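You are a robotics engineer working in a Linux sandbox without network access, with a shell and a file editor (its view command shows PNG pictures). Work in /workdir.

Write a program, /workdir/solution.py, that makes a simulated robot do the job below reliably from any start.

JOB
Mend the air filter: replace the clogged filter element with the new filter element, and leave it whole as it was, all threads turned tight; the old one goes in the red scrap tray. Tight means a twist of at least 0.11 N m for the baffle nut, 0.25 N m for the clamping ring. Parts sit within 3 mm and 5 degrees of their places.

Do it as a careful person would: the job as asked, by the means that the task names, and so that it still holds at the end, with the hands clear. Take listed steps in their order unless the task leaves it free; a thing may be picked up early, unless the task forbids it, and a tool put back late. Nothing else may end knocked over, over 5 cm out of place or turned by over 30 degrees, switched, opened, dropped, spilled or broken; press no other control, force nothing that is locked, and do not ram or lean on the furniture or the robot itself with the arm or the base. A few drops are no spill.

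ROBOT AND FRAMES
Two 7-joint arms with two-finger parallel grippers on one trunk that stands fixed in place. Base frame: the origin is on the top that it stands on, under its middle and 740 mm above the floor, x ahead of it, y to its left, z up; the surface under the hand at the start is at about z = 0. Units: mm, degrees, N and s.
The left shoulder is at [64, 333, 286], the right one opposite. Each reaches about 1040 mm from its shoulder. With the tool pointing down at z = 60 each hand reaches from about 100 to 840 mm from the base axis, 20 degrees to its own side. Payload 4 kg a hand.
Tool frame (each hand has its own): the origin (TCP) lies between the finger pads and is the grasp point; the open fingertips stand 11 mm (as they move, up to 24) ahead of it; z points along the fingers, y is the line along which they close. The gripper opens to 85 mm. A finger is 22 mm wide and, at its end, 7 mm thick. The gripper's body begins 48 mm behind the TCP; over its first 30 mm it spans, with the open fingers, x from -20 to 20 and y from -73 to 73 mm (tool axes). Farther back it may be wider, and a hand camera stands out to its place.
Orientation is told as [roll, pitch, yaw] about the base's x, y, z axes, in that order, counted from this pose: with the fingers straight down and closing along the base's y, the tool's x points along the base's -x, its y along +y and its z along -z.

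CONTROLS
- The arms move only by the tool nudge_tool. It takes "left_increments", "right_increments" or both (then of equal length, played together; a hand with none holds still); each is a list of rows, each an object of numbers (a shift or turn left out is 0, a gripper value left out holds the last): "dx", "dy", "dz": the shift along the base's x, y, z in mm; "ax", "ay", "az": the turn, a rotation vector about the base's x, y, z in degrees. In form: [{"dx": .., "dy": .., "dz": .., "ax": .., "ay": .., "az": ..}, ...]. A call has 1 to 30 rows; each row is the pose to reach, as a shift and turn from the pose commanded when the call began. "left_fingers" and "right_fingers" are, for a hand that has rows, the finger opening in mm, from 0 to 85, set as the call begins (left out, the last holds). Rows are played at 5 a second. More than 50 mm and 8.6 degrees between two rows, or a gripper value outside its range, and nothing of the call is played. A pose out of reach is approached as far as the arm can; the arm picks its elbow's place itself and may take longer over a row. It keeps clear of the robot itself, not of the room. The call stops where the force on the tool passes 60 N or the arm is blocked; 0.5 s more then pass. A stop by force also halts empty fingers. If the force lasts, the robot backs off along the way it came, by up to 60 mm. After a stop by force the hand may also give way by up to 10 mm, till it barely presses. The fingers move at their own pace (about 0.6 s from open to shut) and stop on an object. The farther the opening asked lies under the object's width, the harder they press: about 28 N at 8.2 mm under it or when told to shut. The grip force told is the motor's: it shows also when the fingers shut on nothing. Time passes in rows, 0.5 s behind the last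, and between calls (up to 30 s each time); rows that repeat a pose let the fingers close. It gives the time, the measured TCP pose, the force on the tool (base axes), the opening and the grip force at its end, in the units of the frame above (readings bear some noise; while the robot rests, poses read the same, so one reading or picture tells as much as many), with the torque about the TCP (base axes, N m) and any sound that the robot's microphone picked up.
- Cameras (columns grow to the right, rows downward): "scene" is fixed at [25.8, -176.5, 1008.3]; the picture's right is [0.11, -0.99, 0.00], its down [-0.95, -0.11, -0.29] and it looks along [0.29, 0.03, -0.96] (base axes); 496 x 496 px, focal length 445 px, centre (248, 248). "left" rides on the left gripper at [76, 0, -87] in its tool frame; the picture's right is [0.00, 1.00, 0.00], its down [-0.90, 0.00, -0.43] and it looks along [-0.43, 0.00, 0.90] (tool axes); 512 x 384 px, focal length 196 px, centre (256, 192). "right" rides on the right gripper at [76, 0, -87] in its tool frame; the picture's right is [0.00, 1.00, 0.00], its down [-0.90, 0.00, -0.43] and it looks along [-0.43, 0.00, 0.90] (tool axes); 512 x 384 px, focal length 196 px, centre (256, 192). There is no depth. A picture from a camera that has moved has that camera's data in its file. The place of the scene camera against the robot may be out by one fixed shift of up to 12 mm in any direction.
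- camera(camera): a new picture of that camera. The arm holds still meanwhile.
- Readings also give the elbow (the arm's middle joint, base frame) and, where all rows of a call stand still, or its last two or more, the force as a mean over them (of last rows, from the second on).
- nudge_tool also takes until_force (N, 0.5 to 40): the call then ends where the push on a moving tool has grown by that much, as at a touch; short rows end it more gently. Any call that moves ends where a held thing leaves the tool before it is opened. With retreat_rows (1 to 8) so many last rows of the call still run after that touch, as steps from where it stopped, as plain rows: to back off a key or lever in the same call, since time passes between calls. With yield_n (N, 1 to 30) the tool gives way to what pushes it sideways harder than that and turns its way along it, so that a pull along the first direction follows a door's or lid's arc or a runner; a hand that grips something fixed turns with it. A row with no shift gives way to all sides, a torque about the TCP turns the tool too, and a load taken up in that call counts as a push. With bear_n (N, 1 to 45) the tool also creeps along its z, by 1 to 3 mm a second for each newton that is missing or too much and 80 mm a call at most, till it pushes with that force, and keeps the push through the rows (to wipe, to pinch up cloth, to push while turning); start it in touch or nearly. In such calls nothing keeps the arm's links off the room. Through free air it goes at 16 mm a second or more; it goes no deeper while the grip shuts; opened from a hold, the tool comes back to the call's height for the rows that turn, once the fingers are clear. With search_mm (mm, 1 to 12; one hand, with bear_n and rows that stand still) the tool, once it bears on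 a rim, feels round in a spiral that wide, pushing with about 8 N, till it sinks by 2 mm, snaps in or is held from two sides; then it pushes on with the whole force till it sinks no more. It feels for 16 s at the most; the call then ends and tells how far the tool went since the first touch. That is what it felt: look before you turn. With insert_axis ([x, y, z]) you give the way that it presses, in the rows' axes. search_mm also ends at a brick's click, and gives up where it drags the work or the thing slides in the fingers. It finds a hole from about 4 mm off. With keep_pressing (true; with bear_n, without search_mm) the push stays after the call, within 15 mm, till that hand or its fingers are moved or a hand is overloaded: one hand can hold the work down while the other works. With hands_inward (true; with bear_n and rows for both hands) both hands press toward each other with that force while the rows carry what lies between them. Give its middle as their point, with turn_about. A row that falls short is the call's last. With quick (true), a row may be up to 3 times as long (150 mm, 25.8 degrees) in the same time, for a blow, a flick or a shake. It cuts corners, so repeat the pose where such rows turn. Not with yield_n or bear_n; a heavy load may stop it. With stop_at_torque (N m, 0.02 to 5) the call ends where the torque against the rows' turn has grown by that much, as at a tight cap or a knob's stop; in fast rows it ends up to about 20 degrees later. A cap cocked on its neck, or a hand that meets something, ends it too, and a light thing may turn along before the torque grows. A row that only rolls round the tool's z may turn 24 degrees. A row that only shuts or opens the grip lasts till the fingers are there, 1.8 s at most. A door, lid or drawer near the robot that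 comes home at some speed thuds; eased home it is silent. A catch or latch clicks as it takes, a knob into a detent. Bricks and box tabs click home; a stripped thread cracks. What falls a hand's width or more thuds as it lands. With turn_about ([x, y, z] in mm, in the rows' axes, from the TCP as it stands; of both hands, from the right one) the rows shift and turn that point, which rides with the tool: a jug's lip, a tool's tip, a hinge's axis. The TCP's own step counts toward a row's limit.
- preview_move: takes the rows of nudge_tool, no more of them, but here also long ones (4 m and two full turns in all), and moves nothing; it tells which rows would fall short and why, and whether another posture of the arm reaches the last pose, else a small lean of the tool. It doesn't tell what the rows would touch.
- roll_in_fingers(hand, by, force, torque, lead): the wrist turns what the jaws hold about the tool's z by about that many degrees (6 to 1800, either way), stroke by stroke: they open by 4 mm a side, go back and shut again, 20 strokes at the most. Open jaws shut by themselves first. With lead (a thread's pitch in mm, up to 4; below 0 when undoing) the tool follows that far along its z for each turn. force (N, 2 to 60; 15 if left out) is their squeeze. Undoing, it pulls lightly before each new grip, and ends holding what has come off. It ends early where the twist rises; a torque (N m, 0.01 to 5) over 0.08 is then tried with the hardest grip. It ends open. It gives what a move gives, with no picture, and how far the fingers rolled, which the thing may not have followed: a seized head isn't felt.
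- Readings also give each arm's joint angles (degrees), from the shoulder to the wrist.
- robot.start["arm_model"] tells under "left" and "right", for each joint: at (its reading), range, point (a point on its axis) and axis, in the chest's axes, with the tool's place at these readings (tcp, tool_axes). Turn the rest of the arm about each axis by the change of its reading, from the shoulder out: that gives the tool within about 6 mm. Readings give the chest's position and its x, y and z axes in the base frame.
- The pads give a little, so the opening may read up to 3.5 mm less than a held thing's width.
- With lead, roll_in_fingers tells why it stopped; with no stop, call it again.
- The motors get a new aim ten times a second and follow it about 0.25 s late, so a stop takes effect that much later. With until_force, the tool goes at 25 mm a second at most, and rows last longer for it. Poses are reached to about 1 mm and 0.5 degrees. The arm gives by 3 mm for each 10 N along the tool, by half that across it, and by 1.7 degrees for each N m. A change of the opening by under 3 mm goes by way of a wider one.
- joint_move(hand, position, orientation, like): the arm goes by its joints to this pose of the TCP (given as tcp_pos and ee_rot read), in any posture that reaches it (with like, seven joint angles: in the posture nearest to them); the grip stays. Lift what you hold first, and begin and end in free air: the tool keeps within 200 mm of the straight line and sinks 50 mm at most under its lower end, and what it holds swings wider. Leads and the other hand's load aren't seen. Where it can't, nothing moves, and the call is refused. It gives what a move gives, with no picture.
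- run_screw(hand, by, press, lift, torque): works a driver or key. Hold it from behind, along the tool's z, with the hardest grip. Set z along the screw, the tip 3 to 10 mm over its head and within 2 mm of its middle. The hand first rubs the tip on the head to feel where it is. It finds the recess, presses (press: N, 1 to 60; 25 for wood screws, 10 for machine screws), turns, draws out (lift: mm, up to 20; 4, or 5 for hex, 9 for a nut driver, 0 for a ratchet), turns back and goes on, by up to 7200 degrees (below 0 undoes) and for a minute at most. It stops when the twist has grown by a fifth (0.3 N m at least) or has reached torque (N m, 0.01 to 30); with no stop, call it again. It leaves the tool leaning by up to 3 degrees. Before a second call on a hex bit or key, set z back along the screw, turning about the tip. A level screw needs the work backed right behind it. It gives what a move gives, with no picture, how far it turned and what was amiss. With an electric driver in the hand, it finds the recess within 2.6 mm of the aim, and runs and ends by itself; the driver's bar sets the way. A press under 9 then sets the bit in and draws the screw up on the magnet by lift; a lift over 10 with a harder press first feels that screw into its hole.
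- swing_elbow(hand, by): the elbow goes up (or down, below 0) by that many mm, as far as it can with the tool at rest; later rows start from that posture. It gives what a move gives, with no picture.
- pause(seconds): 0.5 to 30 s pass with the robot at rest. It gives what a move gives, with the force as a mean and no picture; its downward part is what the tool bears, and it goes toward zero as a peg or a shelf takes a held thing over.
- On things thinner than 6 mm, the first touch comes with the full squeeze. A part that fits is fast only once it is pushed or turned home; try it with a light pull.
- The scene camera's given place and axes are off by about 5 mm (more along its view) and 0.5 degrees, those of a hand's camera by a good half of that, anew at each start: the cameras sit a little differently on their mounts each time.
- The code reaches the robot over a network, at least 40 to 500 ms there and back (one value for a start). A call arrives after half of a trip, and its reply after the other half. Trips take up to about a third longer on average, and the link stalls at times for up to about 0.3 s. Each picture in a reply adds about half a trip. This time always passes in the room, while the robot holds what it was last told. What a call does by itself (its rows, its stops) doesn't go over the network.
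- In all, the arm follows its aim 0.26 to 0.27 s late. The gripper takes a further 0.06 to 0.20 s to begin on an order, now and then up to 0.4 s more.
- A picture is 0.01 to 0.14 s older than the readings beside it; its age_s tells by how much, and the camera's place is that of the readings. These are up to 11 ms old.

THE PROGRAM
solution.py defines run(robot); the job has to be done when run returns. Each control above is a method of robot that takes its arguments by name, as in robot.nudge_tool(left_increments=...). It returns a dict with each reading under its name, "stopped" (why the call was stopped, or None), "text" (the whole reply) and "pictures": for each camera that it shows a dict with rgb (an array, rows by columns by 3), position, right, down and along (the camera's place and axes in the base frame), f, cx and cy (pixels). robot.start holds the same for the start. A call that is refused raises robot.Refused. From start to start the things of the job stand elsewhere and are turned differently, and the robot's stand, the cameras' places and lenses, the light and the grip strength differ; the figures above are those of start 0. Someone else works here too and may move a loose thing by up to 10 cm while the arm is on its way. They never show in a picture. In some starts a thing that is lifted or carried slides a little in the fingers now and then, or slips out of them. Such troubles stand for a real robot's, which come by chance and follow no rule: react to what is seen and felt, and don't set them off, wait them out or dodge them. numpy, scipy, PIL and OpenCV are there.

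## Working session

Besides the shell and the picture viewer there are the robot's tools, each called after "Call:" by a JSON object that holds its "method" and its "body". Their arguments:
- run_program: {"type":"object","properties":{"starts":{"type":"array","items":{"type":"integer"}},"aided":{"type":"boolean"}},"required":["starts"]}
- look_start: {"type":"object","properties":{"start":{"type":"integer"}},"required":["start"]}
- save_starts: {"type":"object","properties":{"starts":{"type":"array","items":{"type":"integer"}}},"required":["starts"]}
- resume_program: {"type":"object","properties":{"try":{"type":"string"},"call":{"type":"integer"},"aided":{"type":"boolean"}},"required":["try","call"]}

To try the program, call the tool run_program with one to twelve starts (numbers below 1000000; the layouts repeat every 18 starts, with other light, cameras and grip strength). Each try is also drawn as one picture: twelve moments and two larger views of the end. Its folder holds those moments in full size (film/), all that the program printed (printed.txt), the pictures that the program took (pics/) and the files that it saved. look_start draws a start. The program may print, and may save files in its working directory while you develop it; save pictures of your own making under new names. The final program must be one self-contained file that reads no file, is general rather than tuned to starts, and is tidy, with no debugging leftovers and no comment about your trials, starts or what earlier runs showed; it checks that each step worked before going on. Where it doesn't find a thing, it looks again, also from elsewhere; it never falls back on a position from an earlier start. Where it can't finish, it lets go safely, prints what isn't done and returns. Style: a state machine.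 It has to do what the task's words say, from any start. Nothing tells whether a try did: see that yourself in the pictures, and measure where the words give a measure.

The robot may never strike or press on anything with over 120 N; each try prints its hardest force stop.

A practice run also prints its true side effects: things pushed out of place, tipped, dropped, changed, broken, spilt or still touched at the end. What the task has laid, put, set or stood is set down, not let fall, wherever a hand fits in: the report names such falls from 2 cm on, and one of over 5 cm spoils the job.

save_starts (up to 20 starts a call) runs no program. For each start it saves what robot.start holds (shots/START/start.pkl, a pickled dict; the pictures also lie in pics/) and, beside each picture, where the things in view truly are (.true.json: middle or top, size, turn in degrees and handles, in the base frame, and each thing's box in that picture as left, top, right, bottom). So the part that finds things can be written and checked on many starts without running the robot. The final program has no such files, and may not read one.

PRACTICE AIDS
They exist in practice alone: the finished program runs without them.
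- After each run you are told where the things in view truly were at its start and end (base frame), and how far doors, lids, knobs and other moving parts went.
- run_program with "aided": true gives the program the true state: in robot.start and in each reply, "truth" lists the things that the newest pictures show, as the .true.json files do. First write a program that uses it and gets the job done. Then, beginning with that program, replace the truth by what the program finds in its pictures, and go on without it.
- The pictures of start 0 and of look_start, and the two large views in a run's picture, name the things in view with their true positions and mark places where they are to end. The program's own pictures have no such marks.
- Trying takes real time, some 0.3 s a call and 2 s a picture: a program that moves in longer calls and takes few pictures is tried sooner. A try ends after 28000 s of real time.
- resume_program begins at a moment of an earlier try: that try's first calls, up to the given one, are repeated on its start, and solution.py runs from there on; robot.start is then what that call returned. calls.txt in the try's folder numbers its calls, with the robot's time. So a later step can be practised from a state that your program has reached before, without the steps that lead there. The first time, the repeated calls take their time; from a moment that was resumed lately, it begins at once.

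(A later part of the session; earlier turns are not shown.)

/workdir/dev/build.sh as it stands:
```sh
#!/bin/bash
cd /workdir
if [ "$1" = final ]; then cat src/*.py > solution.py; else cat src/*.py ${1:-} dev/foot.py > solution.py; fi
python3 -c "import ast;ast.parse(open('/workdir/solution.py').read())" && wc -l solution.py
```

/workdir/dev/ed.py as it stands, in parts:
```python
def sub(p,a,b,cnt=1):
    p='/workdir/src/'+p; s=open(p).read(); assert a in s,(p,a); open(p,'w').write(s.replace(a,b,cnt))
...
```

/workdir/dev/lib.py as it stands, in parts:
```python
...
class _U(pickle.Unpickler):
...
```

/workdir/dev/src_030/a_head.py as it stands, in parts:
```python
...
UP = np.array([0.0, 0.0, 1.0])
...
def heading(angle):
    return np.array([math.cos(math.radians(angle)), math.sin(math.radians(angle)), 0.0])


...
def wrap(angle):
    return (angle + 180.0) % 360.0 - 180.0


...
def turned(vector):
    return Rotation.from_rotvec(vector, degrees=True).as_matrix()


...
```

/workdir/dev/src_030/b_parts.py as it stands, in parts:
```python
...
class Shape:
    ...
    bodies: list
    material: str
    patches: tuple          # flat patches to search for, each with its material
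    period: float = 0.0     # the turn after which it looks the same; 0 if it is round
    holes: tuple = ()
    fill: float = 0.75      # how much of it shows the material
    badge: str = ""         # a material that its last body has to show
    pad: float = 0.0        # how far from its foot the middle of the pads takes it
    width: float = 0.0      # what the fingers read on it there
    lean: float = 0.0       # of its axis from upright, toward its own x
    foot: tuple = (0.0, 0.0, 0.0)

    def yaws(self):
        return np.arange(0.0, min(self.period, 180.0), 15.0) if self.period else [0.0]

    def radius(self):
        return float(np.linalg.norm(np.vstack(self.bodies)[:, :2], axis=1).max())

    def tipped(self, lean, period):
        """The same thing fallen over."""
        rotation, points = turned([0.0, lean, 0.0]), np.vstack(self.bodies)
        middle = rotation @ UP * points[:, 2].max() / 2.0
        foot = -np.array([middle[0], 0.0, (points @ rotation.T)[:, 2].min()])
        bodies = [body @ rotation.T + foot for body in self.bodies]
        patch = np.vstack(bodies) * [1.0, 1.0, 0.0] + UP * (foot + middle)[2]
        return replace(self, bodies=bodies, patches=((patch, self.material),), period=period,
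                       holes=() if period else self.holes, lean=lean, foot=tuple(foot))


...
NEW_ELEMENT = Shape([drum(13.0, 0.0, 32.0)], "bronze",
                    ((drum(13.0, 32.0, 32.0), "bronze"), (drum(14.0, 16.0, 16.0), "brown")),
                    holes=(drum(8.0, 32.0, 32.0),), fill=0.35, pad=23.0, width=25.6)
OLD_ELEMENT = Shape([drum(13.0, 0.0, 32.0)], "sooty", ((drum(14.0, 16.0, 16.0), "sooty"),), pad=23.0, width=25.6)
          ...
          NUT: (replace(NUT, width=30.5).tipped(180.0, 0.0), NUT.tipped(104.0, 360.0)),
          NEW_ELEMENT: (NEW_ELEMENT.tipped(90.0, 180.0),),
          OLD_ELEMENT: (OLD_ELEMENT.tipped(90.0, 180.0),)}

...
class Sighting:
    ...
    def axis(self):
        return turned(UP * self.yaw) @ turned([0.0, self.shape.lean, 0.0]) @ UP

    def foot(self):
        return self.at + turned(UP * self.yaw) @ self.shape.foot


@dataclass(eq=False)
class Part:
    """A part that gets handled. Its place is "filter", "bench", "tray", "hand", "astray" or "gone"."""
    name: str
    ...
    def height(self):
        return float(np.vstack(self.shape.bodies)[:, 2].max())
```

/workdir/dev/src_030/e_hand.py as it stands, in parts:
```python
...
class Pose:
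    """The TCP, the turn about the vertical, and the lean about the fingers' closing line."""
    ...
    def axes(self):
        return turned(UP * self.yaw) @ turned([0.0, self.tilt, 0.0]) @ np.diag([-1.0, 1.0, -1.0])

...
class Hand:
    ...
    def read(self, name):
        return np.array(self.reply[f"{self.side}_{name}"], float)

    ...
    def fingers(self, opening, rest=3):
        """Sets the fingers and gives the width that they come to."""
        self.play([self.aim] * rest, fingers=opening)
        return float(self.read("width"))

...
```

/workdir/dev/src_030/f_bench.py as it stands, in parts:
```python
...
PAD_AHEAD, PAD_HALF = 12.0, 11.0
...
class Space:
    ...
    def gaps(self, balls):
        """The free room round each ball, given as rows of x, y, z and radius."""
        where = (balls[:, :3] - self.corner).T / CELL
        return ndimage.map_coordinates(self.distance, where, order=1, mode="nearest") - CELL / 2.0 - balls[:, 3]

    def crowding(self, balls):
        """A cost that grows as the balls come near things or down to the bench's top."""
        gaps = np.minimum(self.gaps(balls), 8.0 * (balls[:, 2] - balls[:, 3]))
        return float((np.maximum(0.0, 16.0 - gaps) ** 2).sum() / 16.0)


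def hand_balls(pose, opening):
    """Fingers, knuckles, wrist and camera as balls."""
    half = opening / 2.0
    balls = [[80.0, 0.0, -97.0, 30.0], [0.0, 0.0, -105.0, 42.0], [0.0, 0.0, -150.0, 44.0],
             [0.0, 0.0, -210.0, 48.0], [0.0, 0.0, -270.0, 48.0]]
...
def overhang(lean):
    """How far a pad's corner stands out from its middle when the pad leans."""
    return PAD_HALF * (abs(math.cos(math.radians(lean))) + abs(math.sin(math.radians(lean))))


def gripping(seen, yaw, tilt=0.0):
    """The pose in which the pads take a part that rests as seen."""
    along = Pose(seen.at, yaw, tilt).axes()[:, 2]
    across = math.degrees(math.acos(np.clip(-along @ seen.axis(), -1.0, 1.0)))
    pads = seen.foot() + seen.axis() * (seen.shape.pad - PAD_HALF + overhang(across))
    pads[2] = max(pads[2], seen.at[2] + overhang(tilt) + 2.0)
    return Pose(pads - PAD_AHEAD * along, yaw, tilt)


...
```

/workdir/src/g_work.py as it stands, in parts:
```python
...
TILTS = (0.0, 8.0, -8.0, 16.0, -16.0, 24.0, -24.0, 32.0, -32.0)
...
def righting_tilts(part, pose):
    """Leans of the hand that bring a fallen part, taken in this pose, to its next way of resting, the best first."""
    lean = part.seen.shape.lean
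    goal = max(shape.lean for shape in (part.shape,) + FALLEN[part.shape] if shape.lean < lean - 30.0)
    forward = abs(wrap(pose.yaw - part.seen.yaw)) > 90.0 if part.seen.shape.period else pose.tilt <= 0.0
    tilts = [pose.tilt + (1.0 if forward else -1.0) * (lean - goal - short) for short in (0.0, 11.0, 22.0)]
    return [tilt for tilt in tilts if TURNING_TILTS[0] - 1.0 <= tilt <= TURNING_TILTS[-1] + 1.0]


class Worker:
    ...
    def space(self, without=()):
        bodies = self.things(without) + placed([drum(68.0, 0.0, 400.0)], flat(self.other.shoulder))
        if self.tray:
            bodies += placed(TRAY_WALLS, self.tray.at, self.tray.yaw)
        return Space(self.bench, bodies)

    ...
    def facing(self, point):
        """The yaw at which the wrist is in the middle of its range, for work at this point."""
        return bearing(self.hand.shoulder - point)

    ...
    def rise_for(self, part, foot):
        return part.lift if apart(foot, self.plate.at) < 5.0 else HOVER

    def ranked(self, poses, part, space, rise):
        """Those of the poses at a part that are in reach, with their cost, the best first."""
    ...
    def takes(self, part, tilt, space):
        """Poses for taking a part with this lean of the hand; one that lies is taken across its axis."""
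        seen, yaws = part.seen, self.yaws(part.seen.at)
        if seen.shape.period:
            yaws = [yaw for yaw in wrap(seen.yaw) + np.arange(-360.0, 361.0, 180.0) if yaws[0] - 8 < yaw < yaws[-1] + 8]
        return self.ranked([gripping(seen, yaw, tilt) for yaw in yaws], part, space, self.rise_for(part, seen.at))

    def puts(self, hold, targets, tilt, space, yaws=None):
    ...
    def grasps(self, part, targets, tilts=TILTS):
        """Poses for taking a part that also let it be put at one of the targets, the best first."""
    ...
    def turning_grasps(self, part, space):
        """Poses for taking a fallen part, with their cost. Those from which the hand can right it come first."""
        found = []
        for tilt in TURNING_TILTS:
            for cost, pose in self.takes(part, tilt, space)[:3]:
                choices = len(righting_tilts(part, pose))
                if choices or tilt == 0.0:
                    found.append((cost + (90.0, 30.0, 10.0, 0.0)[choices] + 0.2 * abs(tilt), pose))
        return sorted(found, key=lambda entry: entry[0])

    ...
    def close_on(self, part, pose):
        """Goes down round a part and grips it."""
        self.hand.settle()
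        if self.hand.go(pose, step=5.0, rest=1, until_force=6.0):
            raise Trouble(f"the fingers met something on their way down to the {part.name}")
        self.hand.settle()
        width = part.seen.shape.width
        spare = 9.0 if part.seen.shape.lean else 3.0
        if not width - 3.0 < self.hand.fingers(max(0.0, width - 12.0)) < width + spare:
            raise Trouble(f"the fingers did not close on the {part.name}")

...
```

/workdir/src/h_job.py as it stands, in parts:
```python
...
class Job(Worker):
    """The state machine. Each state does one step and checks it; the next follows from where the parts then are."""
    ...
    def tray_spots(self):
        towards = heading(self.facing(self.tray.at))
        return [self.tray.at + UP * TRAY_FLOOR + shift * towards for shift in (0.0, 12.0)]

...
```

```bash
cd /workdir; W=250 dev/lg 031_start61 192 236
```

```text
192 383 bring_over_tray>bring_over>follow [257.2,-431.5,135.8] [-0.2,16.1,119.3] w 40.0 F [0.3,-0.1,0.7] Tz 0.0 cloele[300,-378,13,-94,90] scrtra[260,-436,13,-91,0] heard: thud
193 385 bring_over>follow>fingers [257.2,-431.5,135.8] [-0.2,16.1,119.3] w 13.8 F [0.3,-0.4,0.3] Tz 0.0
## scrap_old: the clogged element slipped out of the fingers
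## STATE recover after call 193
194 386 recover>fingers [257.2,-431.5,135.8] [-0.2,16.1,119.3] w 13.8 F [0.0,0.5,0.1] Tz -0.04
195 387 recover>fingers [257.2,-431.5,135.8] [-0.2,16.1,119.3] w 44.1 F [0.3,0.0,0.1] Tz -0.04
196 388 recover [257.9,-431.6,157.6] [-0.2,16.2,119.4] w 44.1 F [-0.1,0.0,0.6] Tz -0.01
## STATE retrieve after call 196
198 390 views_of>follow>follow [232.6,-324.6,149.2] [-0.1,0.0,104.6] w 44.1 F [-0.2,0.3,-0.5] Tz -0.05
199 sight>views_of>look PIC
## sight clogg True lean 90.0 [298.8,-378.9,0.0] 177 0.84
201 392 views_of>follow>follow [232.8,-326.6,149.0] [-0.1,0.0,104.6] w 44.1 F [0.4,0.0,0.1] Tz 0.03
202 locate_tray>views_of>look PIC
## STATE scrap_old after call 202
204 394 views_of>follow>follow [232.4,-329.0,149.3] [-0.1,0.0,104.6] w 44.1 F [-0.5,0.1,-0.6] Tz -0.01
205 locate_tray>views_of>look PIC
207 396 views_of>follow>follow [280.5,-326.9,149.6] [-0.2,0.0,108.2] w 43.5 F [0.5,-0.8,0.1] Tz -0.01
208 sight>views_of>look PIC
209 397 costed>go_over>fingers [280.5,-327.0,150.0] [-0.2,0.0,108.2] w 44.0 F [0.0,-0.1,-0.1] Tz 0.03
211 400 go_over>follow>follow [286.5,-378.0,73.6] [-0.4,16.0,176.1] w 44.0 F [0.6,0.3,-0.5] Tz -0.01
## take clogg lean 90.0 [299.9,-379.4,0.0] 176 score 0.74 cost 44 of 4
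212 scrap_old>take_from_bench>look PIC
213 401 scrap_old>take_from_bench [286.5,-378.0,74.0] [-0.4,16.0,176.1] w 44.0 F [-1.0,-0.5,-0.2] Tz 0.0
214 404 scrap_old>take_from_bench>close_on [286.8,-377.9,28.3] [-0.3,16.1,176.1] w 43.7 F [-0.2,1.4,3.0] Tz -0.02 scrtra[260,-436,12,-91,0]
215 410 take_from_bench>close_on>fingers [286.5,-379.1,29.8] [0.0,16.1,176.2] w 28.2 F [0.1,-0.5,4.0] Tz 0.07 scrtra[259,-433,12,-94,0]
216 412 scrap_old>take_from_bench>lift [286.4,-378.4,37.3] [-0.4,16.0,176.1] w 28.2 F [0.4,0.0,-0.1] Tz 0.0 cloele[300,-378,20,-94,90] scrtra[259,-433,19,-94,0]
217 413 scrap_old>take_from_bench>lift [286.7,-379.3,73.1] [-0.4,16.1,176.1] w 28.2 F [0.7,-1.4,-0.7] Tz -0.02 cloele[300,-379,56,-94,90] scrtra[259,-433,55,-94,0]
219 417 bring_over>follow>follow [259.3,-422.4,79.7] [-0.2,16.1,89.5] w 28.2 F [0.3,-0.1,-1.1] Tz 0.0 cloele[261,-436,62,180,90] scrtra[204,-398,62,179,0]
220 scrap_old>bring_over_tray>look PIC
222 419 views_of>follow>follow [237.4,-340.4,165.4] [-0.1,3.1,105.3] w 28.2 F [6.8,-18.0,10.3] Tz 0.35 cloele[242,-353,147,-160,86] scrtra[182,-352,142,-164,34]
223 locate_tray>views_of>look PIC
225 421 views_of>follow>follow [288.5,-329.8,149.7] [0.0,0.1,74.5] w 28.2 F [-0.4,0.1,-1.1] Tz -0.01 cloele[286,-343,130,174,80] scrtra[235,-311,127,164,26]
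226 locate_tray>views_of>look PIC
228 425 views_of>follow>follow [203.5,-354.9,153.5] [-1.9,1.5,133.9] w 20.4 F [25.9,1.2,2.4] Tz -0.91 cloele[391,-514,13,-48,90] scrtra[163,-371,128,-174,11] heard: thud
## scrap_old: the clogged element slipped out of the fingers
## STATE recover after call 228
229 426 recover>fingers [203.5,-354.9,153.4] [-1.9,1.5,134.0] w 20.4 F [24.7,2.8,1.8] Tz -0.87 cloele[-332,-1333,-670,-87,120] heard: thud, thud, thud
230 428 recover>fingers [208.9,-351.7,152.0] [-2.8,1.3,133.1] w 44.5 F [0.2,-0.1,0.3] Tz -0.03 cloele[-787,-1801,-724,-36,0] scrtra[195,-399,25,-176,11] left hand out of reach, approached as far as the arm can: row 1 (row 1: the arm is stretch heard:
## recover: a pose was out of the arm's reach
## STATE recover after call 230
231 430 recover>fingers [208.9,-351.6,152.0] [-2.9,1.3,133.1] w 64.1 F [-0.9,-0.1,-0.2] Tz 0.0 scrtra[195,-400,20,-176,8]
232 431 recover [189.0,-355.1,158.3] [-2.9,1.4,133.1] w 64.1 F [0.9,-0.2,0.5] Tz -0.05 left hand out of reach, approached as far as the arm can: row 1 (row 1: the arm would meet
## recover: a pose was out of the arm's reach
## STATE recover after call 232
233 432 recover>fingers [188.6,-355.1,158.1] [-2.9,1.3,133.1] w 84.5 F [0.3,0.1,-0.4] Tz 0.05
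234 433 recover [189.4,-355.5,178.5] [-2.9,1.4,133.1] w 84.5 F [-0.9,-0.4,0.4] Tz -0.03
## STATE retrieve after call 234
236 438 views_of>follow>follow [217.5,-254.4,204.8] [-2.7,0.1,70.4] w 84.5 F [-0.3,0.0,-0.5] Tz -0.02
```

```bash
cd /workdir; grep -n "##" runs/031_start62/log.txt | tail -22 | cut -c1-170;  grep -n "##" runs/031_start64/log.txt | tail -26 | cut -c1-170
```

```text
218:## STATE start_nut after call 226
223:## take baffl lean 0.0 [119.9,-79.5,0.0] 0 score 0.86 cost 0 of 4
239:## STATE tighten_nut after call 248
299:## Turned with 0.22 N m; 0.11 N m is tight.
302:## STATE fit_stack after call 309
308:## take bowl  lean 0.0 [59.0,-168.7,0.0] 0 score 0.83 cost 0 of 36
317:## fit_stack: stopped in row 7 (left hand): the held thing left the tool; the commanded pose is now the measured one
318:## STATE recover after call 325
322:## STATE retrieve after call 328
325:## sight bowl  True lean 0.0 [61.0,-169.3,0.0] 0 0.82
326:## STATE fit_stack after call 331
331:## take bowl  lean 0.0 [60.5,-169.8,0.0] 0 score 0.9 cost 0 of 36
341:## fit_stack: stopped in row 8 (left hand): the held thing left the tool; the commanded pose is now the measured one
342:## STATE recover after call 347
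346:## STATE retrieve after call 350
349:## sight bowl  True lean 0.0 [61.7,-170.2,0.0] 0 0.8
350:## STATE fit_stack after call 353
355:## take bowl  lean 0.0 [61.3,-170.6,0.0] 0 score 0.85 cost 0 of 36
373:## STATE tighten_ring after call 377
439:## Turned with 0.56 N m; 0.25 N m is tight.
445:## STATE finish after call 448
446:## The filter is mended.
187:## STATE retrieve after call 193
190:## sight clogg True lean 90.0 [31.2,-102.1,0.0] -3 0.73
193:## STATE scrap_old after call 199
200:## take clogg lean 90.0 [31.5,-102.1,0.0] 172 score 0.8 cost 0 of 9
219:## STATE fit_new after call 230
224:## take new e lean 0.0 [74.1,-201.5,0.0] 0 score 0.88 cost 0 of 36
239:## STATE start_nut after call 251
244:## take baffl lean 0.0 [89.1,-100.4,0.0] 0 score 0.89 cost 0 of 4
253:## start_nut: stopped in row 5 (left hand): the held thing left the tool; the commanded pose is now the measured one
254:## STATE recover after call 265
258:## STATE retrieve after call 268
261:## sight baffl True lean 0.0 [89.0,-99.9,0.0] 0 0.9
262:## STATE start_nut after call 271
267:## take baffl lean 0.0 [89.1,-99.8,0.0] 0 score 0.89 cost 0 of 4
281:## start_nut: the baffle nut does not take the thread
282:## STATE recover after call 291
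292:## STATE start_nut after call 301
297:## take baffl lean 0.0 [79.4,-179.4,0.0] 0 score 0.89 cost 0 of 4
311:## STATE tighten_nut after call 321
374:## Turned with 0.20 N m; 0.11 N m is tight.
377:## STATE fit_stack after call 385
382:## take bowl  lean 0.0 [341.6,-199.7,0.0] 0 score 0.81 cost 0 of 36
397:## STATE tighten_ring after call 406
461:## Turned with 0.63 N m; 0.25 N m is tight.
467:## STATE finish after call 475
468:## The filter is mended.
```

```bash
cd /workdir; grep -n "held thing left\|slipped out" runs/*/log.txt | grep "##" | wc -l; python3 - <<'E'
import glob,re
for f in sorted(glob.glob('runs/*/log.txt')):
    L=open(f).read().split('\n')
    for i,l in enumerate(L):
        if l.startswith('##') and ('held thing left' in l or 'slipped out' in l):
            if any('FORCED' in x for x in L[max(0,i-5):i]): continue
            print(f.split('/')[1], l[:40], '|', L[i-1][:150])
E
ls -d runs/*/ | wc -l
```

```text
68
018_start0 ## start_nut: the part slipped out of th | 306 539.3 _run_code>start_nut>bring_over>follow [223.7, -194.9, 167.1] [0.3, -0.2, 161.3] w 10.6 F [0.4, 0.1, -0.4] Tz 0.01 baffnut[243,-132,10,103,18
021_start13 ## start_nut: stopped in row 11 (left ha | 239 476 start_nut>bring_over>follow [199.4,-247.3,164.0] [-0.2,0.3,-101.3] w 10.1 F [0.2,0.2,-1.0] Tz 0.0 bafnut[157,-75,10,-9,0] heard: thud stopped 
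022_start15 ## remove_stack: stopped in row 7 (left  | 104 220 remove_stack>take_from_filter>lift [200.7,-249.2,214.2] [-0.2,0.1,88.6] w 27.8 F [0.0,0.4,0.5] Tz 0.0 filbow[200,-250,111,-90,0] bowgua[200,-2
024_start5 ## fit_new: the new element slipped out  | 214 393 fit_part>take_from_bench>lift [348.5,-193.6,82.0] [-0.1,0.0,-121.3] w 14.2 F [0.3,1.3,0.5] Tz -0.02 newele[358,-165,13,-14,90]
024_start5 ## recover: stopped in row 3 (left hand) | 215 394 recover>fingers [348.4,-193.6,81.6] [-0.1,0.0,-121.3] w 14.2 F [-1.2,-0.1,-0.7] Tz 0.0 stopped in row 3 (left hand): the held thing left the t
024_start6 ## fit_new: stopped in row 11 (left hand | 371 600 bring_over>follow>follow [228.6,-154.6,99.3] [0.5,32.0,105.4] w 13.9 F [-1.4,-0.5,0.4] Tz 0.05 newele[162,-103,13,5,90] stopped in row 11 (lef
025_start108 ## scrap_old: the clogged element slippe | 196 394 scrap_old>take_from_filter>lift [201.3,-251.3,164.5] [-0.1,-8.0,148.6] w 13.6 F [-0.2,-0.2,0.1] Tz -0.02
025_start108 ## recover: stopped in row 1 (left hand) | 197 394 recover>fingers [201.3,-251.2,164.0] [-0.2,-8.0,148.6] w 13.6 F [0.3,-0.7,-0.2] Tz -0.01 stopped in row 1 (left hand): the held thing left the
030_start34 ## stand_up: stopped in row 12 (left han | 186 366 bring_over>follow>follow [188.5,-218.9,178.2] [0.3,46.2,56.0] w 0.0 F [-0.5,-0.9,-0.5] Tz 0.01 filbow[84,-244,25,62,90] bowgua[78,-240,25,63,9
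030_start37 ## start_nut: stopped in row 21 (left ha | 245 452 bring_over>follow>follow [224.9,-239.1,166.3] [0.0,-0.2,-128.8] w 10.5 F [-0.1,-1.0,-0.9] Tz -0.03 bafnut[294,-242,10,-154,180] heard: thud st
030_start42 ## fit_new: the new element slipped out  | 235 464 fit_part>take_from_bench>lift [117.3,-179.8,84.5] [0.3,23.8,66.2] w 13.7 F [0.5,0.1,-0.5] Tz -0.06 newele[127,-189,16,-63,0]
030_start42 ## recover: stopped in row 1 (left hand) | 236 464 recover>fingers [117.1,-179.6,84.2] [0.3,23.8,66.2] w 13.7 F [0.0,-0.7,-0.2] Tz 0.0 stopped in row 1 (left hand): the held thing left the tool
031_start61 ## scrap_old: the clogged element slippe | 228 425 views_of>follow>follow [203.5,-354.9,153.5] [-1.9,1.5,133.9] w 20.4 F [25.9,1.2,2.4] Tz -0.91 cloele[391,-514,13,-48,90] scrtra[163,-371,128,-
031_start62 ## fit_stack: stopped in row 7 (left han | 325 612 bring_over>follow>follow [100.0,-154.1,238.0] [0.2,-0.1,45.3] w 27.6 F [0.8,0.4,-0.3] Tz 0.04 filbow[62,-169,51,-42,0] bowgua[62,-168,37,-42,0
031_start62 ## fit_stack: stopped in row 8 (left han | 347 639 bring_over>follow>follow [119.4,-145.3,240.3] [-0.3,-0.1,45.2] w 27.5 F [5.3,0.4,-0.2] Tz 0.02 filbow[63,-170,51,-38,0] bowgua[62,-169,37,-38,
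031_start64 ## start_nut: stopped in row 5 (left han | 265 534 start_nut>take_from_bench>lift [88.3,-99.8,76.6] [0.1,-0.2,3.9] w 10.1 F [1.1,-0.2,0.3] Tz 0.03 bafnut[90,-100,10,-40,0] stopped in row 5 (lef
140
```

```bash
cd /workdir; W=220 dev/lg 031_start64 256 300; W=220 dev/lg 031_start62 318 328
```

```text
257 521 go_over>follow>follow [89.9,-99.6,77.5] [-1.0,-1.6,3.5] w 42.5 F [0.2,0.2,-0.7] Tz -0.02
## take baffl lean 0.0 [89.1,-100.4,0.0] 0 score 0.89 cost 0 of 4
258 start_nut>take_from_bench>look PIC
259 523 start_nut>take_from_bench [88.7,-99.7,77.5] [-1.0,-1.6,3.4] w 42.5 F [0.1,0.6,0.1] Tz -0.02
260 524 take_from_bench>close_on>settle [89.0,-100.7,76.3] [-0.4,-0.6,3.9] w 42.5 F [-0.1,0.2,0.3] Tz -0.02
261 525 take_from_bench>close_on>settle [88.1,-100.6,75.5] [0.1,-0.2,3.9] w 42.5 F [0.5,-0.1,-0.9] Tz -0.02
262 528 start_nut>take_from_bench>close_on [88.3,-100.0,29.7] [0.1,-0.2,3.9] w 42.5 F [0.1,-0.1,0.4] Tz -0.02
263 530 take_from_bench>close_on>fingers [88.3,-100.1,29.9] [0.1,-0.2,3.9] w 22.9 F [0.0,0.4,0.5] Tz 0.0 bafnut[89,-100,10,-29,0]
264 532 start_nut>take_from_bench>lift [87.9,-100.6,40.4] [0.1,-0.2,3.9] w 22.9 F [-0.8,0.1,-0.3] Tz 0.01 bafnut[89,-101,21,-29,0]
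265 534 start_nut>take_from_bench>lift [88.3,-99.8,76.6] [0.1,-0.2,3.9] w 10.1 F [1.1,-0.2,0.3] Tz 0.03 bafnut[90,-100,10,-40,0] stopped in row 5 (left hand): the held thing left the tool; the commanded pose is now the 
## start_nut: stopped in row 5 (left hand): the held thing left the tool; the commanded pose is now the measured one
## STATE recover after call 265
266 535 recover>fingers [88.3,-99.8,76.6] [0.1,-0.2,3.9] w 10.1 F [0.7,-0.8,0.0] Tz -0.01
267 537 recover>fingers [88.3,-99.8,76.6] [0.1,-0.2,3.9] w 44.6 F [-0.7,0.5,0.7] Tz 0.0
268 538 recover [88.4,-99.3,96.3] [0.1,-0.2,3.9] w 44.6 F [-0.4,1.6,0.1] Tz 0.0
## STATE retrieve after call 268
270 540 views_of>follow>follow [142.4,-96.3,149.8] [0.1,-0.2,3.9] w 44.6 F [-0.4,0.8,-0.1] Tz 0.0
271 sight>views_of>look PIC
## sight baffl True lean 0.0 [89.0,-99.9,0.0] 0 0.9
## STATE start_nut after call 271
273 543 views_of>follow>follow [143.2,-96.3,149.7] [0.1,-0.2,3.9] w 44.6 F [0.0,0.6,0.9] Tz 0.0
274 sight>views_of>look PIC
275 545 costed>go_over>fingers [143.2,-96.3,149.7] [0.1,-0.2,3.9] w 42.2 F [-0.1,0.1,0.2] Tz -0.01
277 547 go_over>follow>follow [88.6,-100.1,76.2] [0.1,-0.2,3.9] w 42.2 F [0.8,0.2,-0.1] Tz 0.02
## take baffl lean 0.0 [89.1,-99.8,0.0] 0 score 0.89 cost 0 of 4
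278 start_nut>take_from_bench>look PIC
279 549 start_nut>take_from_bench [88.6,-100.1,76.3] [0.1,-0.2,3.9] w 42.2 F [0.6,0.0,0.0] Tz -0.05
280 552 start_nut>take_from_bench>close_on [88.7,-100.1,30.6] [0.1,-0.2,3.9] w 42.2 F [-0.3,0.1,0.3] Tz 0.02
281 554 take_from_bench>close_on>fingers [88.8,-100.2,30.7] [0.1,-0.2,3.9] w 22.5 F [1.3,-0.4,1.1] Tz -0.02
282 556 start_nut>take_from_bench>lift [88.4,-99.7,40.3] [0.1,-0.2,3.9] w 22.5 F [-0.2,-0.6,0.4] Tz 0.02 bafnut[89,-100,20,-40,0]
283 557 start_nut>take_from_bench>lift [88.8,-99.8,76.6] [0.1,-0.2,3.9] w 22.5 F [0.3,0.3,0.4] Tz -0.02 bafnut[90,-99,56,-40,0]
285 563 bring_over>follow>follow [158.1,-163.0,167.0] [0.2,0.1,164.0] w 22.0 F [0.0,0.3,-0.1] Tz 0.01 bafnut[157,-163,149,119,0]
286 567 bring_over>follow>follow [199.7,-200.2,156.5] [0.2,0.1,-100.5] w 22.0 F [-0.4,0.6,-0.1] Tz -0.01 bafnut[199,-201,138,-145,0]
287 568 start_nut>seat_held>lower [199.4,-200.0,148.7] [0.2,0.1,-100.0] w 22.0 F [-0.6,0.0,0.3] Tz 0.0 bafnut[199,-201,130,-145,0]
288 571 start_nut>seat_held>lower [200.0,-199.8,134.9] [0.2,0.1,-100.0] w 22.0 F [-0.6,0.4,0.8] Tz -0.04 bafnut[200,-201,116,-145,0] stopped in row 12 (left hand): the force on the tool changed by as much as was asked; t
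289 575 start_nut [199.8,-200.3,133.4] [0.0,0.2,120.1] w 22.0 F [0.7,-0.3,-0.1] Tz 0.02 bafnut[200,-200,115,76,0]
290 577 start_nut>is_fast [200.0,-199.9,138.7] [0.0,0.2,119.6] w 22.0 F [0.0,-0.3,-0.2] Tz -0.01 bafnut[199,-199,120,75,0]
291 578 start_nut>is_fast [200.1,-200.1,134.9] [0.0,0.2,119.6] w 22.0 F [-0.4,-0.9,0.8] Tz 0.01 bafnut[199,-199,117,75,0]
## start_nut: the baffle nut does not take the thread
## STATE recover after call 291
292 580 recover>fingers [200.1,-200.1,135.3] [0.0,0.2,119.6] w 22.0 F [0.2,-0.2,0.2] Tz 0.03 bafnut[199,-200,117,75,0]
293 582 recover>is_fast [199.8,-199.7,140.1] [0.0,0.2,119.6] w 22.0 F [-0.1,-0.6,-0.3] Tz -0.03 bafnut[199,-199,122,75,0]
294 583 recover>is_fast [199.9,-200.2,136.0] [0.0,0.2,119.6] w 22.0 F [-0.3,-0.1,-0.6] Tz -0.01 bafnut[199,-199,118,75,0]
296 587 bring_over>follow>follow [79.8,-180.5,76.2] [0.0,0.0,137.0] w 22.0 F [-0.1,0.6,0.3] Tz 0.02 bafnut[79,-180,58,92,0]
297 589 park>set_down>lower [79.8,-180.5,44.9] [0.0,0.0,136.9] w 22.0 F [0.1,0.3,0.1] Tz 0.03 bafnut[79,-180,26,92,0]
298 592 park>set_down>lower [79.6,-180.2,28.3] [0.0,0.0,136.9] w 22.0 F [0.3,-0.2,0.9] Tz 0.01 bafnut[79,-180,10,92,0] stopped in row 14 (left hand): the force on the tool changed by as much as was asked; the 
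299 594 set_down>let_go>fingers [79.6,-180.3,28.2] [0.0,0.0,136.9] w 42.6 F [0.1,0.3,0.1] Tz -0.03
300 596 park>set_down>let_go [80.1,-180.9,74.5] [0.0,0.0,136.9] w 42.6 F [0.5,-0.3,-0.1] Tz -0.04
318 601 fit_stack>fit_part>take_from_bench [61.3,-168.0,132.9] [-0.2,0.2,45.0] w 62.4 F [0.8,-0.8,-0.3] Tz 0.0
319 602 take_from_bench>close_on>settle [62.3,-167.2,133.8] [0.3,0.0,45.0] w 62.4 F [1.0,0.2,-0.3] Tz 0.0
320 605 fit_part>take_from_bench>close_on [62.8,-167.8,87.1] [0.3,0.0,45.0] w 62.4 F [-0.5,0.3,0.4] Tz 0.01
321 607 take_from_bench>close_on>fingers [62.8,-167.8,87.2] [0.3,0.0,45.0] w 39.9 F [-0.6,-0.4,1.0] Tz 0.03 filbow[61,-169,51,-45,0]
322 609 fit_part>take_from_bench>lift [62.8,-168.0,98.1] [0.3,0.0,45.0] w 39.9 F [0.3,0.1,-0.6] Tz -0.02 filbow[61,-169,62,-45,0] bowgua[62,-169,48,-44,0] clarin[61,-170,19,-22,0]
323 610 fit_part>take_from_bench>lift [62.7,-168.5,134.2] [0.3,0.0,45.0] w 39.9 F [0.1,-0.4,-1.1] Tz -0.02 filbow[61,-170,98,-45,0] bowgua[62,-169,84,-44,0] clarin[61,-170,55,-22,0]
325 612 bring_over>follow>follow [100.0,-154.1,238.0] [0.2,-0.1,45.3] w 27.6 F [0.8,0.4,-0.3] Tz 0.04 filbow[62,-169,51,-42,0] bowgua[62,-168,37,-42,0] clarin[61,-168,10,-20,0] stopped in row 7 (left hand): the held thin
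## fit_stack: stopped in row 7 (left hand): the held thing left the tool; the commanded pose is now the measured one
## STATE recover after call 325
326 614 recover>fingers [97.0,-154.7,238.0] [0.3,0.0,45.0] w 27.6 F [0.2,-0.2,-0.9] Tz 0.02
327 615 recover>fingers [97.0,-154.7,238.0] [0.3,0.0,45.0] w 47.5 F [-0.1,0.6,0.0] Tz 0.02
328 616 recover [97.6,-154.8,257.7] [0.3,0.1,45.0] w 47.5 F [-0.1,1.3,0.1] Tz 0.02
## STATE retrieve after call 328
```

```bash
cd /workdir; grep -c "does not take the thread" runs/*/printed.txt | grep -v ":0"; grep -l "STATE start_nut" runs/*/log.txt | wc -l; grep -h "close_on>fingers" -B12 runs/02[2-9]*/log.txt runs/03*/log.txt | awk '/## take/{k=$3" "$5" "$6} /close_on>fingers/{for(i=1;i<=NF;i++) if($i=="w") print k, $(i+1)}' | sed 's/lean//; s/\[.*\]//' | sort | awk '{w=$NF; $NF=""; k=$0; if(!(k in n)){lo[k]=w;hi[k]=w} n[k]++; if(w<lo[k])lo[k]=w; if(w>hi[k])hi[k]=w} END{for(k in n) print k, n[k], lo[k], hi[k]}' | sort; grep -h "take \(new\|clog\).*lean 90" -A7 runs/0*/log.txt | grep "close_on>fingers" | sed 's/.* w \([0-9.]*\) .*/\1/' | sort -n | tr '\n' ' '
```

```text
runs/024_start17/printed.txt:1
runs/031_start64/printed.txt:1
59
 55 22.6 40.2
baffl 0.0  73 21.9 23.2
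baffl 104.0  31 21.8 23.0
baffl 180.0  3 30.4 30.5
bowl 0.0  194 22.5 50.5
bowl 103.0  4 10.7 22.8
bowl 99.0  11 10.5 23.1
clogg 0.0  82 13.3 26.3
clogg 90.0  5 25.1 28.2
new 0.0  65 24.9 26.3
new 90.0  34 24.4 26.0
24.4 24.6 24.7 24.7 24.8 25.0 25.0 25.0 25.0 25.0 25.1 25.1 25.1 25.1 25.1 25.2 25.2 25.3 25.3 25.3 25.3 25.4 25.4 25.4 25.5 25.5 25.5 25.8 25.8 25.8 25.9 26.0 26.0 26.3 28.2 
```

```bash
cd /workdir; python3 - <<'E'
import sys; sys.path.insert(0,'dev')
from ed import sub
sub('b_parts.py', '''    width: float = 0.0      # what the fingers read on it there
''', '''    width: float = 0.0      # what the fingers read on it there
    spare: float = 3.0      # and how much more they may read
''')
sub('b_parts.py', '''    def tipped(self, lean, period):''', '''    def tipped(self, lean, period, spare=9.0):''')
sub('b_parts.py', '''holes=() if period else self.holes, lean=lean, foot=tuple(foot))''', '''holes=() if period else self.holes, spare=spare, lean=lean, foot=tuple(foot))''')
sub('b_parts.py', '''(NEW_ELEMENT.tipped(90.0, 180.0),)''', '''(NEW_ELEMENT.tipped(90.0, 180.0, 1.8),)''')
sub('b_parts.py', '''(OLD_ELEMENT.tipped(90.0, 180.0),)''', '''(OLD_ELEMENT.tipped(90.0, 180.0, 1.8),)''')
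sub('b_parts.py', '''        return self.at + turned(UP * self.yaw) @ self.shape.foot
''', '''        return self.at + turned(UP * self.yaw) @ self.shape.foot

    def endwise(self, yaw):
        """Whether it lies so that a hand with this turn closes on its two ends."""
        return bool(self.shape.period) and abs(heading(yaw) @ self.axis()) < 0.5
''')
sub('f_bench.py', '''    along = Pose(seen.at, yaw, tilt).axes()[:, 2]
''', '''    _, closing, along = Pose(seen.at, yaw, tilt).axes().T
''')
sub('f_bench.py', '''    pads[2] = max(pads[2], seen.at[2] + overhang(tilt) + 2.0)
''', '''    pads -= closing * (closing @ (pads - seen.at))
    pads[2] = max(pads[2], seen.at[2] + overhang(tilt) + 2.0)
''')
sub('f_bench.py', '''        return float((np.maximum(0.0, 16.0 - gaps) ** 2).sum() / 16.0)
''', '''        return float((np.maximum(0.0, 16.0 - gaps) ** 2).sum() / 16.0)

    def pinched(self, pose, opening):
        """Whether an obstacle stands between the open pads."""
        line = np.linspace([0.0, -opening / 2.0, PAD_AHEAD], [0.0, opening / 2.0, PAD_AHEAD], 21)
        return self.gaps(np.c_[line @ pose.axes().T + pose.at, np.zeros(len(line))]).min() < 0.0
''')
sub('g_work.py', '''    lean = part.seen.shape.lean
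    goal =''', '''    if part.seen.endwise(pose.yaw):
        return []
    lean = part.seen.shape.lean
    goal =''')
sub('g_work.py', '''        """Poses for taking a part with this lean of the hand; one that lies is taken across its axis."""
        seen, yaws = part.seen, self.yaws(part.seen.at)
        if seen.shape.period:
            yaws = [yaw for yaw in wrap(seen.yaw) + np.arange(-360.0, 361.0, 180.0) if yaws[0] - 8 < yaw < yaws[-1] + 8]
        return self.ranked([gripping(seen, yaw, tilt) for yaw in yaws], part, space, self.rise_for(part, seen.at))
''', '''        """Poses for taking a part with this lean of the hand; one that lies is taken square to its axis."""
        seen, yaws = part.seen, self.yaws(part.seen.at)
        if seen.shape.period:
            square = wrap(seen.yaw) + np.arange(-360.0, 361.0, seen.shape.period / 2.0)
            yaws = [yaw for yaw in square if yaws[0] - 8.0 < yaw < yaws[-1] + 8.0]
        found = self.ranked([gripping(seen, yaw, tilt) for yaw in yaws], part, space, self.rise_for(part, seen.at))
        found = [(cost + 150.0 * space.pinched(pose, part.opening), pose) for cost, pose in found]
        return sorted(found, key=lambda entry: entry[0])
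''')
sub('g_work.py', '''self.takes(part, tilt, space)[:3]:''', '''self.takes(part, tilt, space)[:4]:''')
sub('g_work.py', '''        width = part.seen.shape.width
        spare = 9.0 if part.seen.shape.lean else 3.0
        if not width - 3.0 < self.hand.fingers(max(0.0, width - 12.0)) < width + spare:
''', '''        shape = part.seen.shape
        width = part.height() if part.seen.endwise(pose.yaw) else shape.width
        if not width - 3.0 < self.hand.fingers(max(0.0, shape.width - 12.0)) < width + shape.spare:
''')
E
dev/build.sh dev/x5.py; awk 'length>120' src/*.py; cat dev/resume.sh; cat dev/lib.py; ls runs/031_start{37,56,61}/*.pkl
```

```text
1694 solution.py
#!/bin/bash
# resume.sh runs/NNN/state_N_name.pkl [override.py]
cd /workdir
b=$(basename $1 .pkl); n=$(echo $b | cut -d_ -f2); name=$(echo $b | cut -d_ -f3-)
( echo; echo "RESUME = ('$(base64 -w0 $1)', '$name', $n)"; [ -n "$2" ] && cat $2 ) > /tmp/resume_part.py
dev/build.sh /tmp/resume_part.py; echo "try $(basename $(dirname $1)) call $n"
import sys,glob,json,pickle,os
from PIL import Image,ImageDraw
exec(''.join(open(f).read() for f in sorted(glob.glob('/workdir/src/*.py'))))
sys.path.insert(0,'/workdir/dev'); import vis
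np.set_printoptions(precision=2,suppress=True,linewidth=200)
def truth0(i,name):
    for cam in ('scene','left','right'):
        for t in json.load(open(f'/workdir/shots/{i%18}/pics/000_{cam}.true.json'))['things']:
            if t['name']==name: return t
FY={i:truth0(i,'clamping ring')['centre'][1] for i in range(18)}
def tile(v,centre,half,s,dots=()):
    u0,v0=int(centre[0]-half),int(centre[1]-half)
    im=Image.fromarray(v.rgb.astype(np.uint8)).crop((u0,v0,u0+2*half,v0+2*half)).resize((2*half*s,2*half*s),Image.BICUBIC); d=ImageDraw.Draw(im)
    for uv,col in dots:
        for a in (np.reshape(uv,(-1,2))+0.5-[u0,v0])*s: d.rectangle([a[0]-.5,a[1]-.5,a[0]+.5,a[1]+.5],fill=col)
    return im
def sheet(ims,cols,out='/tmp/m.png'):
    w=max(i.width for i in ims);h=max(i.height for i in ims)
    W=Image.new('RGB',(w*cols,h*((len(ims)+cols-1)//cols)))
    for k,i in enumerate(ims): W.paste(i,(w*(k%cols),h*(k//cols)))
    W.save(out)

import zlib,io
class _U(pickle.Unpickler):
    def persistent_load(self,k): return None if k=='robot' else globals()[k]
def job_of(run,name='undo_ring'):
    return _U(io.BytesIO(zlib.decompress(open(sorted(glob.glob(f'/workdir/runs/{run}/state_*_{name}.pkl'))[0],'rb').read()))).load()
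def pics(run): return sorted(glob.glob(f'/workdir/runs/{run}/pics/*_left.png'))
def overlay(v,th,half=30,s=6,covers=()):
    pts,nr,px,fd=trace(v,th,covers,2)
    return tile(v,v.project(th.at+UP*10),half,s,[(v.project(pts),'cyan'),(px[fd],'red')])
runs/031_start37/state_0_survey.pkl
runs/031_start37/state_101_recover.pkl
runs/031_start37/state_103_undo_ring.pkl
runs/031_start37/state_122_remove_stack.pkl
runs/031_start37/state_141_remove_nut.pkl
runs/031_start37/state_208_scrap_old.pkl
runs/031_start37/state_224_recover.pkl
runs/031_start37/state_227_retrieve.pkl
runs/031_start37/state_233_scrap_old.pkl
runs/031_start37/state_246_recover.pkl
runs/031_start37/state_248_scrap_old.pkl
runs/031_start37/state_24_undo_ring.pkl
runs/031_start37/state_261_recover.pkl
runs/031_start37/state_263_scrap_old.pkl
runs/031_start37/state_276_recover.pkl
runs/031_start37/state_278_scrap_old.pkl
runs/031_start37/state_292_finish.pkl
runs/031_start37/state_292_recover.pkl
runs/031_start37/state_92_remove_stack.pkl
runs/031_start56/state_0_survey.pkl
runs/031_start56/state_111_remove_nut.pkl
runs/031_start56/state_179_scrap_old.pkl
runs/031_start56/state_195_recover.pkl
runs/031_start56/state_198_retrieve.pkl
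runs/031_start56/state_204_scrap_old.pkl
runs/031_start56/state_211_recover.pkl
runs/031_start56/state_213_untwist.pkl
runs/031_start56/state_215_move_awkward.pkl
runs/031_start56/state_219_recover.pkl
runs/031_start56/state_221_untwist.pkl
runs/031_start56/state_223_move_awkward.pkl
runs/031_start56/state_227_recover.pkl
runs/031_start56/state_229_untwist.pkl
runs/031_start56/state_231_move_awkward.pkl
runs/031_start56/state_235_recover.pkl
runs/031_start56/state_237_untwist.pkl
runs/031_start56/state_239_move_awkward.pkl
runs/031_start56/state_243_recover.pkl
runs/031_start56/state_245_untwist.pkl
runs/031_start56/state_247_move_awkward.pkl
runs/031_start56/state_24_undo_ring.pkl
runs/031_start56/state_251_finish.pkl
runs/031_start56/state_251_recover.pkl
runs/031_start56/state_94_remove_stack.pkl
runs/031_start61/state_0_survey.pkl
runs/031_start61/state_108_remove_nut.pkl
runs/031_start61/state_177_scrap_old.pkl
runs/031_start61/state_193_recover.pkl
runs/031_start61/state_196_retrieve.pkl
runs/031_start61/state_202_scrap_old.pkl
runs/031_start61/state_228_recover.pkl
runs/031_start61/state_230_recover.pkl
runs/031_start61/state_232_recover.pkl
runs/031_start61/state_234_retrieve.pkl
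runs/031_start61/state_24_undo_ring.pkl
runs/031_start61/state_268_recover.pkl
runs/031_start61/state_270_retrieve.pkl
runs/031_start61/state_305_recover.pkl
runs/031_start61/state_307_fit_new.pkl
runs/031_start61/state_307_retrieve.pkl
runs/031_start61/state_331_start_nut.pkl
runs/031_start61/state_352_tighten_nut.pkl
runs/031_start61/state_416_fit_stack.pkl
runs/031_start61/state_436_tighten_ring.pkl
runs/031_start61/state_505_finish.pkl
runs/031_start61/state_505_recover.pkl
runs/031_start61/state_92_remove_stack.pkl
```

```bash
cd /workdir; cat > /tmp/t.py <<'E'
exec(open('/workdir/dev/lib.py').read())
def load(f): return _U(io.BytesIO(zlib.decompress(open(f,'rb').read()))).load()
for f in ('031_start37/state_233_scrap_old','031_start56/state_204_scrap_old','031_start61/state_202_scrap_old'):
    j=load(f'/workdir/runs/{f}.pkl'); p=j.old
    print(f,p.seen.at,round(p.seen.yaw),j.tray.at,round(j.tray.yaw),'facing',round(j.facing(p.seen.at)))
    sp=j.space(without=(p,))
    for t in TILTS: print('  tilt',t,[(round(c),round(q.yaw),p.seen.endwise(q.yaw)) for c,q in j.takes(p,t,sp)])
    print([(round(q.yaw),q.tilt) for q in j.grasps(p,j.tray_spots())][:8])
E
python3 /tmp/t.py; W=260 dev/lg 031_start56 204 220
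```

```text
031_start37/state_233_scrap_old [ 218.61 -341.97    0.  ] 183 [ 262.17 -398.32    0.  ] 3 facing 103
  tilt 0.0 [(38, 93, np.True_), (293, 183, np.False_)]
  tilt 8.0 [(34, 93, np.True_), (378, 3, np.False_), (381, 183, np.False_)]
  tilt -8.0 [(283, 183, np.False_)]
  tilt 16.0 [(32, 93, np.True_), (293, 3, np.False_)]
  tilt -16.0 [(271, 183, np.False_)]
  tilt 24.0 [(45, 93, np.True_), (270, 3, np.False_)]
  tilt -24.0 [(268, 183, np.False_)]
  tilt 32.0 [(97, 93, np.True_)]
  tilt -32.0 []
[(93, 16.0), (93, 24.0), (93, 8.0), (93, 32.0), (183, -16.0), (3, 24.0), (183, -24.0), (183, -8.0)]
031_start56/state_204_scrap_old [ 163.83 -347.54    0.  ] 99 [ 261.44 -397.97    0.  ] 5 facing 99
  tilt 0.0 []
  tilt 8.0 []
  tilt -8.0 [(30, 189, np.True_)]
  tilt 16.0 []
  tilt -16.0 [(18, 189, np.True_)]
  tilt 24.0 [(208, 9, np.True_)]
  tilt -24.0 [(23, 189, np.True_)]
  tilt 32.0 [(83, 9, np.True_)]
  tilt -32.0 [(31, 189, np.True_)]
[(189, -16.0), (189, -8.0), (189, -24.0), (189, -32.0), (9, 32.0), (9, 24.0)]
031_start61/state_202_scrap_old [ 298.79 -378.94    0.  ] 177 [ 259.2  -435.74    0.  ] -1 facing 109
  tilt 0.0 []
  tilt 8.0 [(51, 87, np.True_)]
  tilt -8.0 []
  tilt 16.0 [(48, 87, np.True_), (197, 177, np.False_)]
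  tilt -16.0 [(197, -3, np.False_)]
  tilt 24.0 [(48, 87, np.True_), (222, 177, np.False_)]
  tilt -24.0 [(223, -3, np.False_)]
  tilt 32.0 [(49, 87, np.True_)]
  tilt -32.0 []
[(87, 16.0), (87, 24.0), (87, 32.0), (177, 16.0), (-3, -16.0), (177, 24.0), (-3, -24.0)]
204 locate_tray>views_of>look PIC
## STATE scrap_old after call 204
206 449 views_of>follow>follow [246.2,-345.5,150.3] [0.0,0.2,105.4] w 44.0 F [-0.1,-0.2,-0.6] Tz -0.01
207 locate_tray>views_of>look PIC
209 454 views_of>follow>follow [271.7,-331.3,150.4] [0.0,0.2,8.7] w 44.0 F [-0.1,0.1,0.3] Tz 0.0
210 sight>views_of>look PIC
211 456 costed>go_over>fingers [271.7,-331.3,150.5] [0.0,0.2,8.7] w 44.0 F [0.5,0.1,0.0] Tz 0.04
## scrap_old: the hand cannot get at the clogged element
## STATE recover after call 211
212 458 recover>fingers [271.7,-331.3,150.5] [0.0,0.2,8.7] w 64.0 F [-0.4,0.3,-0.3] Tz 0.0
213 459 recover [271.2,-331.4,171.2] [0.0,0.2,8.7] w 64.0 F [0.0,0.3,0.6] Tz -0.01
## STATE untwist after call 213
215 463 travel>follow>follow [192.4,-186.5,230.4] [0.3,-0.1,88.6] w 64.0 F [0.2,0.7,0.1] Tz -0.04
## STATE move_awkward after call 215
217 466 views_of>follow>follow [249.3,-278.6,205.1] [0.2,-0.1,38.8] w 64.0 F [0.3,-0.1,-0.1] Tz -0.03
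218 sight>views_of>look PIC
219 468 costed>go_over>fingers [249.2,-278.5,205.2] [0.2,0.0,38.8] w 43.9 F [0.1,-0.7,-0.1] Tz 0.0
## move_awkward: the hand cannot get at the clogged element
## STATE recover after call 219
220 470 recover>fingers [249.2,-278.5,205.2] [0.2,0.0,38.8] w 64.2 F [0.5,-0.7,-0.1] Tz 0.01
```

```bash
cd /workdir; cat > dev/stop_old.py <<'E'
_ns = Job.next_state
Job.next_state = lambda self: None if self.old.place == 'tray' else _ns(self)
E
dev/resume.sh runs/031_start37/state_233_scrap_old.pkl dev/stop_old.py
```

```text
1667 solution.py
try 031_start37 call 233
```

Call:
{"method": "resume_program", "body": {"try": "031_start37", "call": 233, "aided": true}}

```text
start 37: the program ran to its end; ended at 495 s after 30 calls; force stops 0; side effects: none; picture: runs/032_start37/film.png
truly, at the start (base frame, mm): new filter element middle [299.0, -264.0, 16.0], turned 162.0 degrees; filter bowl middle [200.0, -250.0, 111.0], turned -90.0 degrees; bowl guard middle [200.0, -250.0, 97.0], turned -90.0 degrees; baffle nut middle [200.0, -250.0, 106.0], turned -90.0 degrees; clamping ring middle [200.0, -250.0, 68.0], turned -90.0 degrees; red scrap tray top [260.0, -385.0, 4.0], turned -90.0 degrees; leaflet middle [518.0, -241.0, 133.0], turned -90.0 degrees; piping chart middle [544.0, 200.0, 133.0], turned -90.0 degrees; black tube plug middle [241.0, -44.0, 7.0], turned -90.0 degrees; scrap tray middle [260.0, -385.0, 13.0], turned -90.0 degrees; blue tube plug middle [189.0, -53.0, 7.0], turned -90.0 degrees
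truly, at the end (base frame, mm): new filter element middle [299.0, -264.0, 16.0], turned 162.0 degrees; filter bowl middle [60.0, -160.0, 51.0], turned -59.0 degrees; bowl guard middle [60.0, -160.0, 37.0], turned -59.0 degrees; baffle nut middle [341.0, -180.0, 10.0], turned -170.0 degrees; clamping ring middle [60.0, -160.0, 10.0], turned 46.0 degrees; clogged filter element middle [264.0, -387.0, 17.0], turned -120.0 degrees; red scrap tray top [262.0, -390.0, 4.0], turned -90.0 degrees; blue tube plug middle [189.0, -53.0, 7.0], turned -90.0 degrees; black tube plug middle [241.0, -44.0, 7.0], turned -90.0 degrees; black tube plug middle [137.0, -41.0, 7.0], turned -90.0 degrees; blue tube plug middle [85.0, -51.0, 7.0], turned -90.0 degrees; scrap tray middle [262.0, -390.0, 13.0], turned -90.0 degrees; leaflet middle [518.0, -241.0, 133.0], turned -90.0 degrees
Not done: the new element is not in the filter; the baffle nut has not been tightened on it; the clamping ring has not been tightened again.
```

```bash
cd /workdir; dev/resume.sh runs/031_start56/state_204_scrap_old.pkl dev/stop_old.py
```

```text
1667 solution.py
try 031_start56 call 204
```

Call:
{"method": "resume_program", "body": {"try": "031_start56", "call": 204, "aided": true}}

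```text
start 56: the program ran to its end; ended at 508 s after 33 calls; force stops 0; side effects: none; picture: runs/033_start56/film.png
truly, at the start (base frame, mm): new filter element middle [116.0, -214.0, 16.0], turned 102.0 degrees; filter bowl middle [200.0, -250.0, 111.0], turned -90.0 degrees; bowl guard middle [200.0, -250.0, 97.0], turned -90.0 degrees; baffle nut middle [200.0, -250.0, 106.0], turned -90.0 degrees; clamping ring middle [200.0, -250.0, 68.0], turned -90.0 degrees; red scrap tray top [260.0, -385.0, 4.0], turned -90.0 degrees; scrap tray middle [260.0, -385.0, 13.0], turned -90.0 degrees; leaflet middle [530.0, -256.0, 133.0], turned -91.0 degrees; piping chart middle [544.0, 200.0, 133.0], turned -90.0 degrees
truly, at the end (base frame, mm): new filter element middle [116.0, -214.0, 16.0], turned 102.0 degrees; filter bowl middle [341.0, -252.0, 51.0], turned -94.0 degrees; bowl guard middle [341.0, -251.0, 37.0], turned -95.0 degrees; baffle nut middle [50.0, -151.0, 10.0], turned -24.0 degrees; clamping ring middle [341.0, -251.0, 10.0], turned -47.0 degrees; clogged filter element middle [269.0, -375.0, 17.0], turned -104.0 degrees; red scrap tray top [261.0, -397.0, 4.0], turned -85.0 degrees; blue tube plug middle [189.0, -53.0, 7.0], turned -90.0 degrees; black tube plug middle [241.0, -44.0, 7.0], turned -90.0 degrees; black tube plug middle [137.0, -41.0, 7.0], turned -90.0 degrees; scrap tray middle [261.0, -397.0, 13.0], turned -85.0 degrees; leaflet middle [530.0, -256.0, 133.0], turned -91.0 degrees
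Not done: the new element is not in the filter; the baffle nut has not been tightened on it; the clamping ring has not been tightened again.
```

```bash
cd /workdir; dev/resume.sh runs/031_start61/state_202_scrap_old.pkl dev/stop_old.py
```

```text
1667 solution.py
try 031_start61 call 202
```

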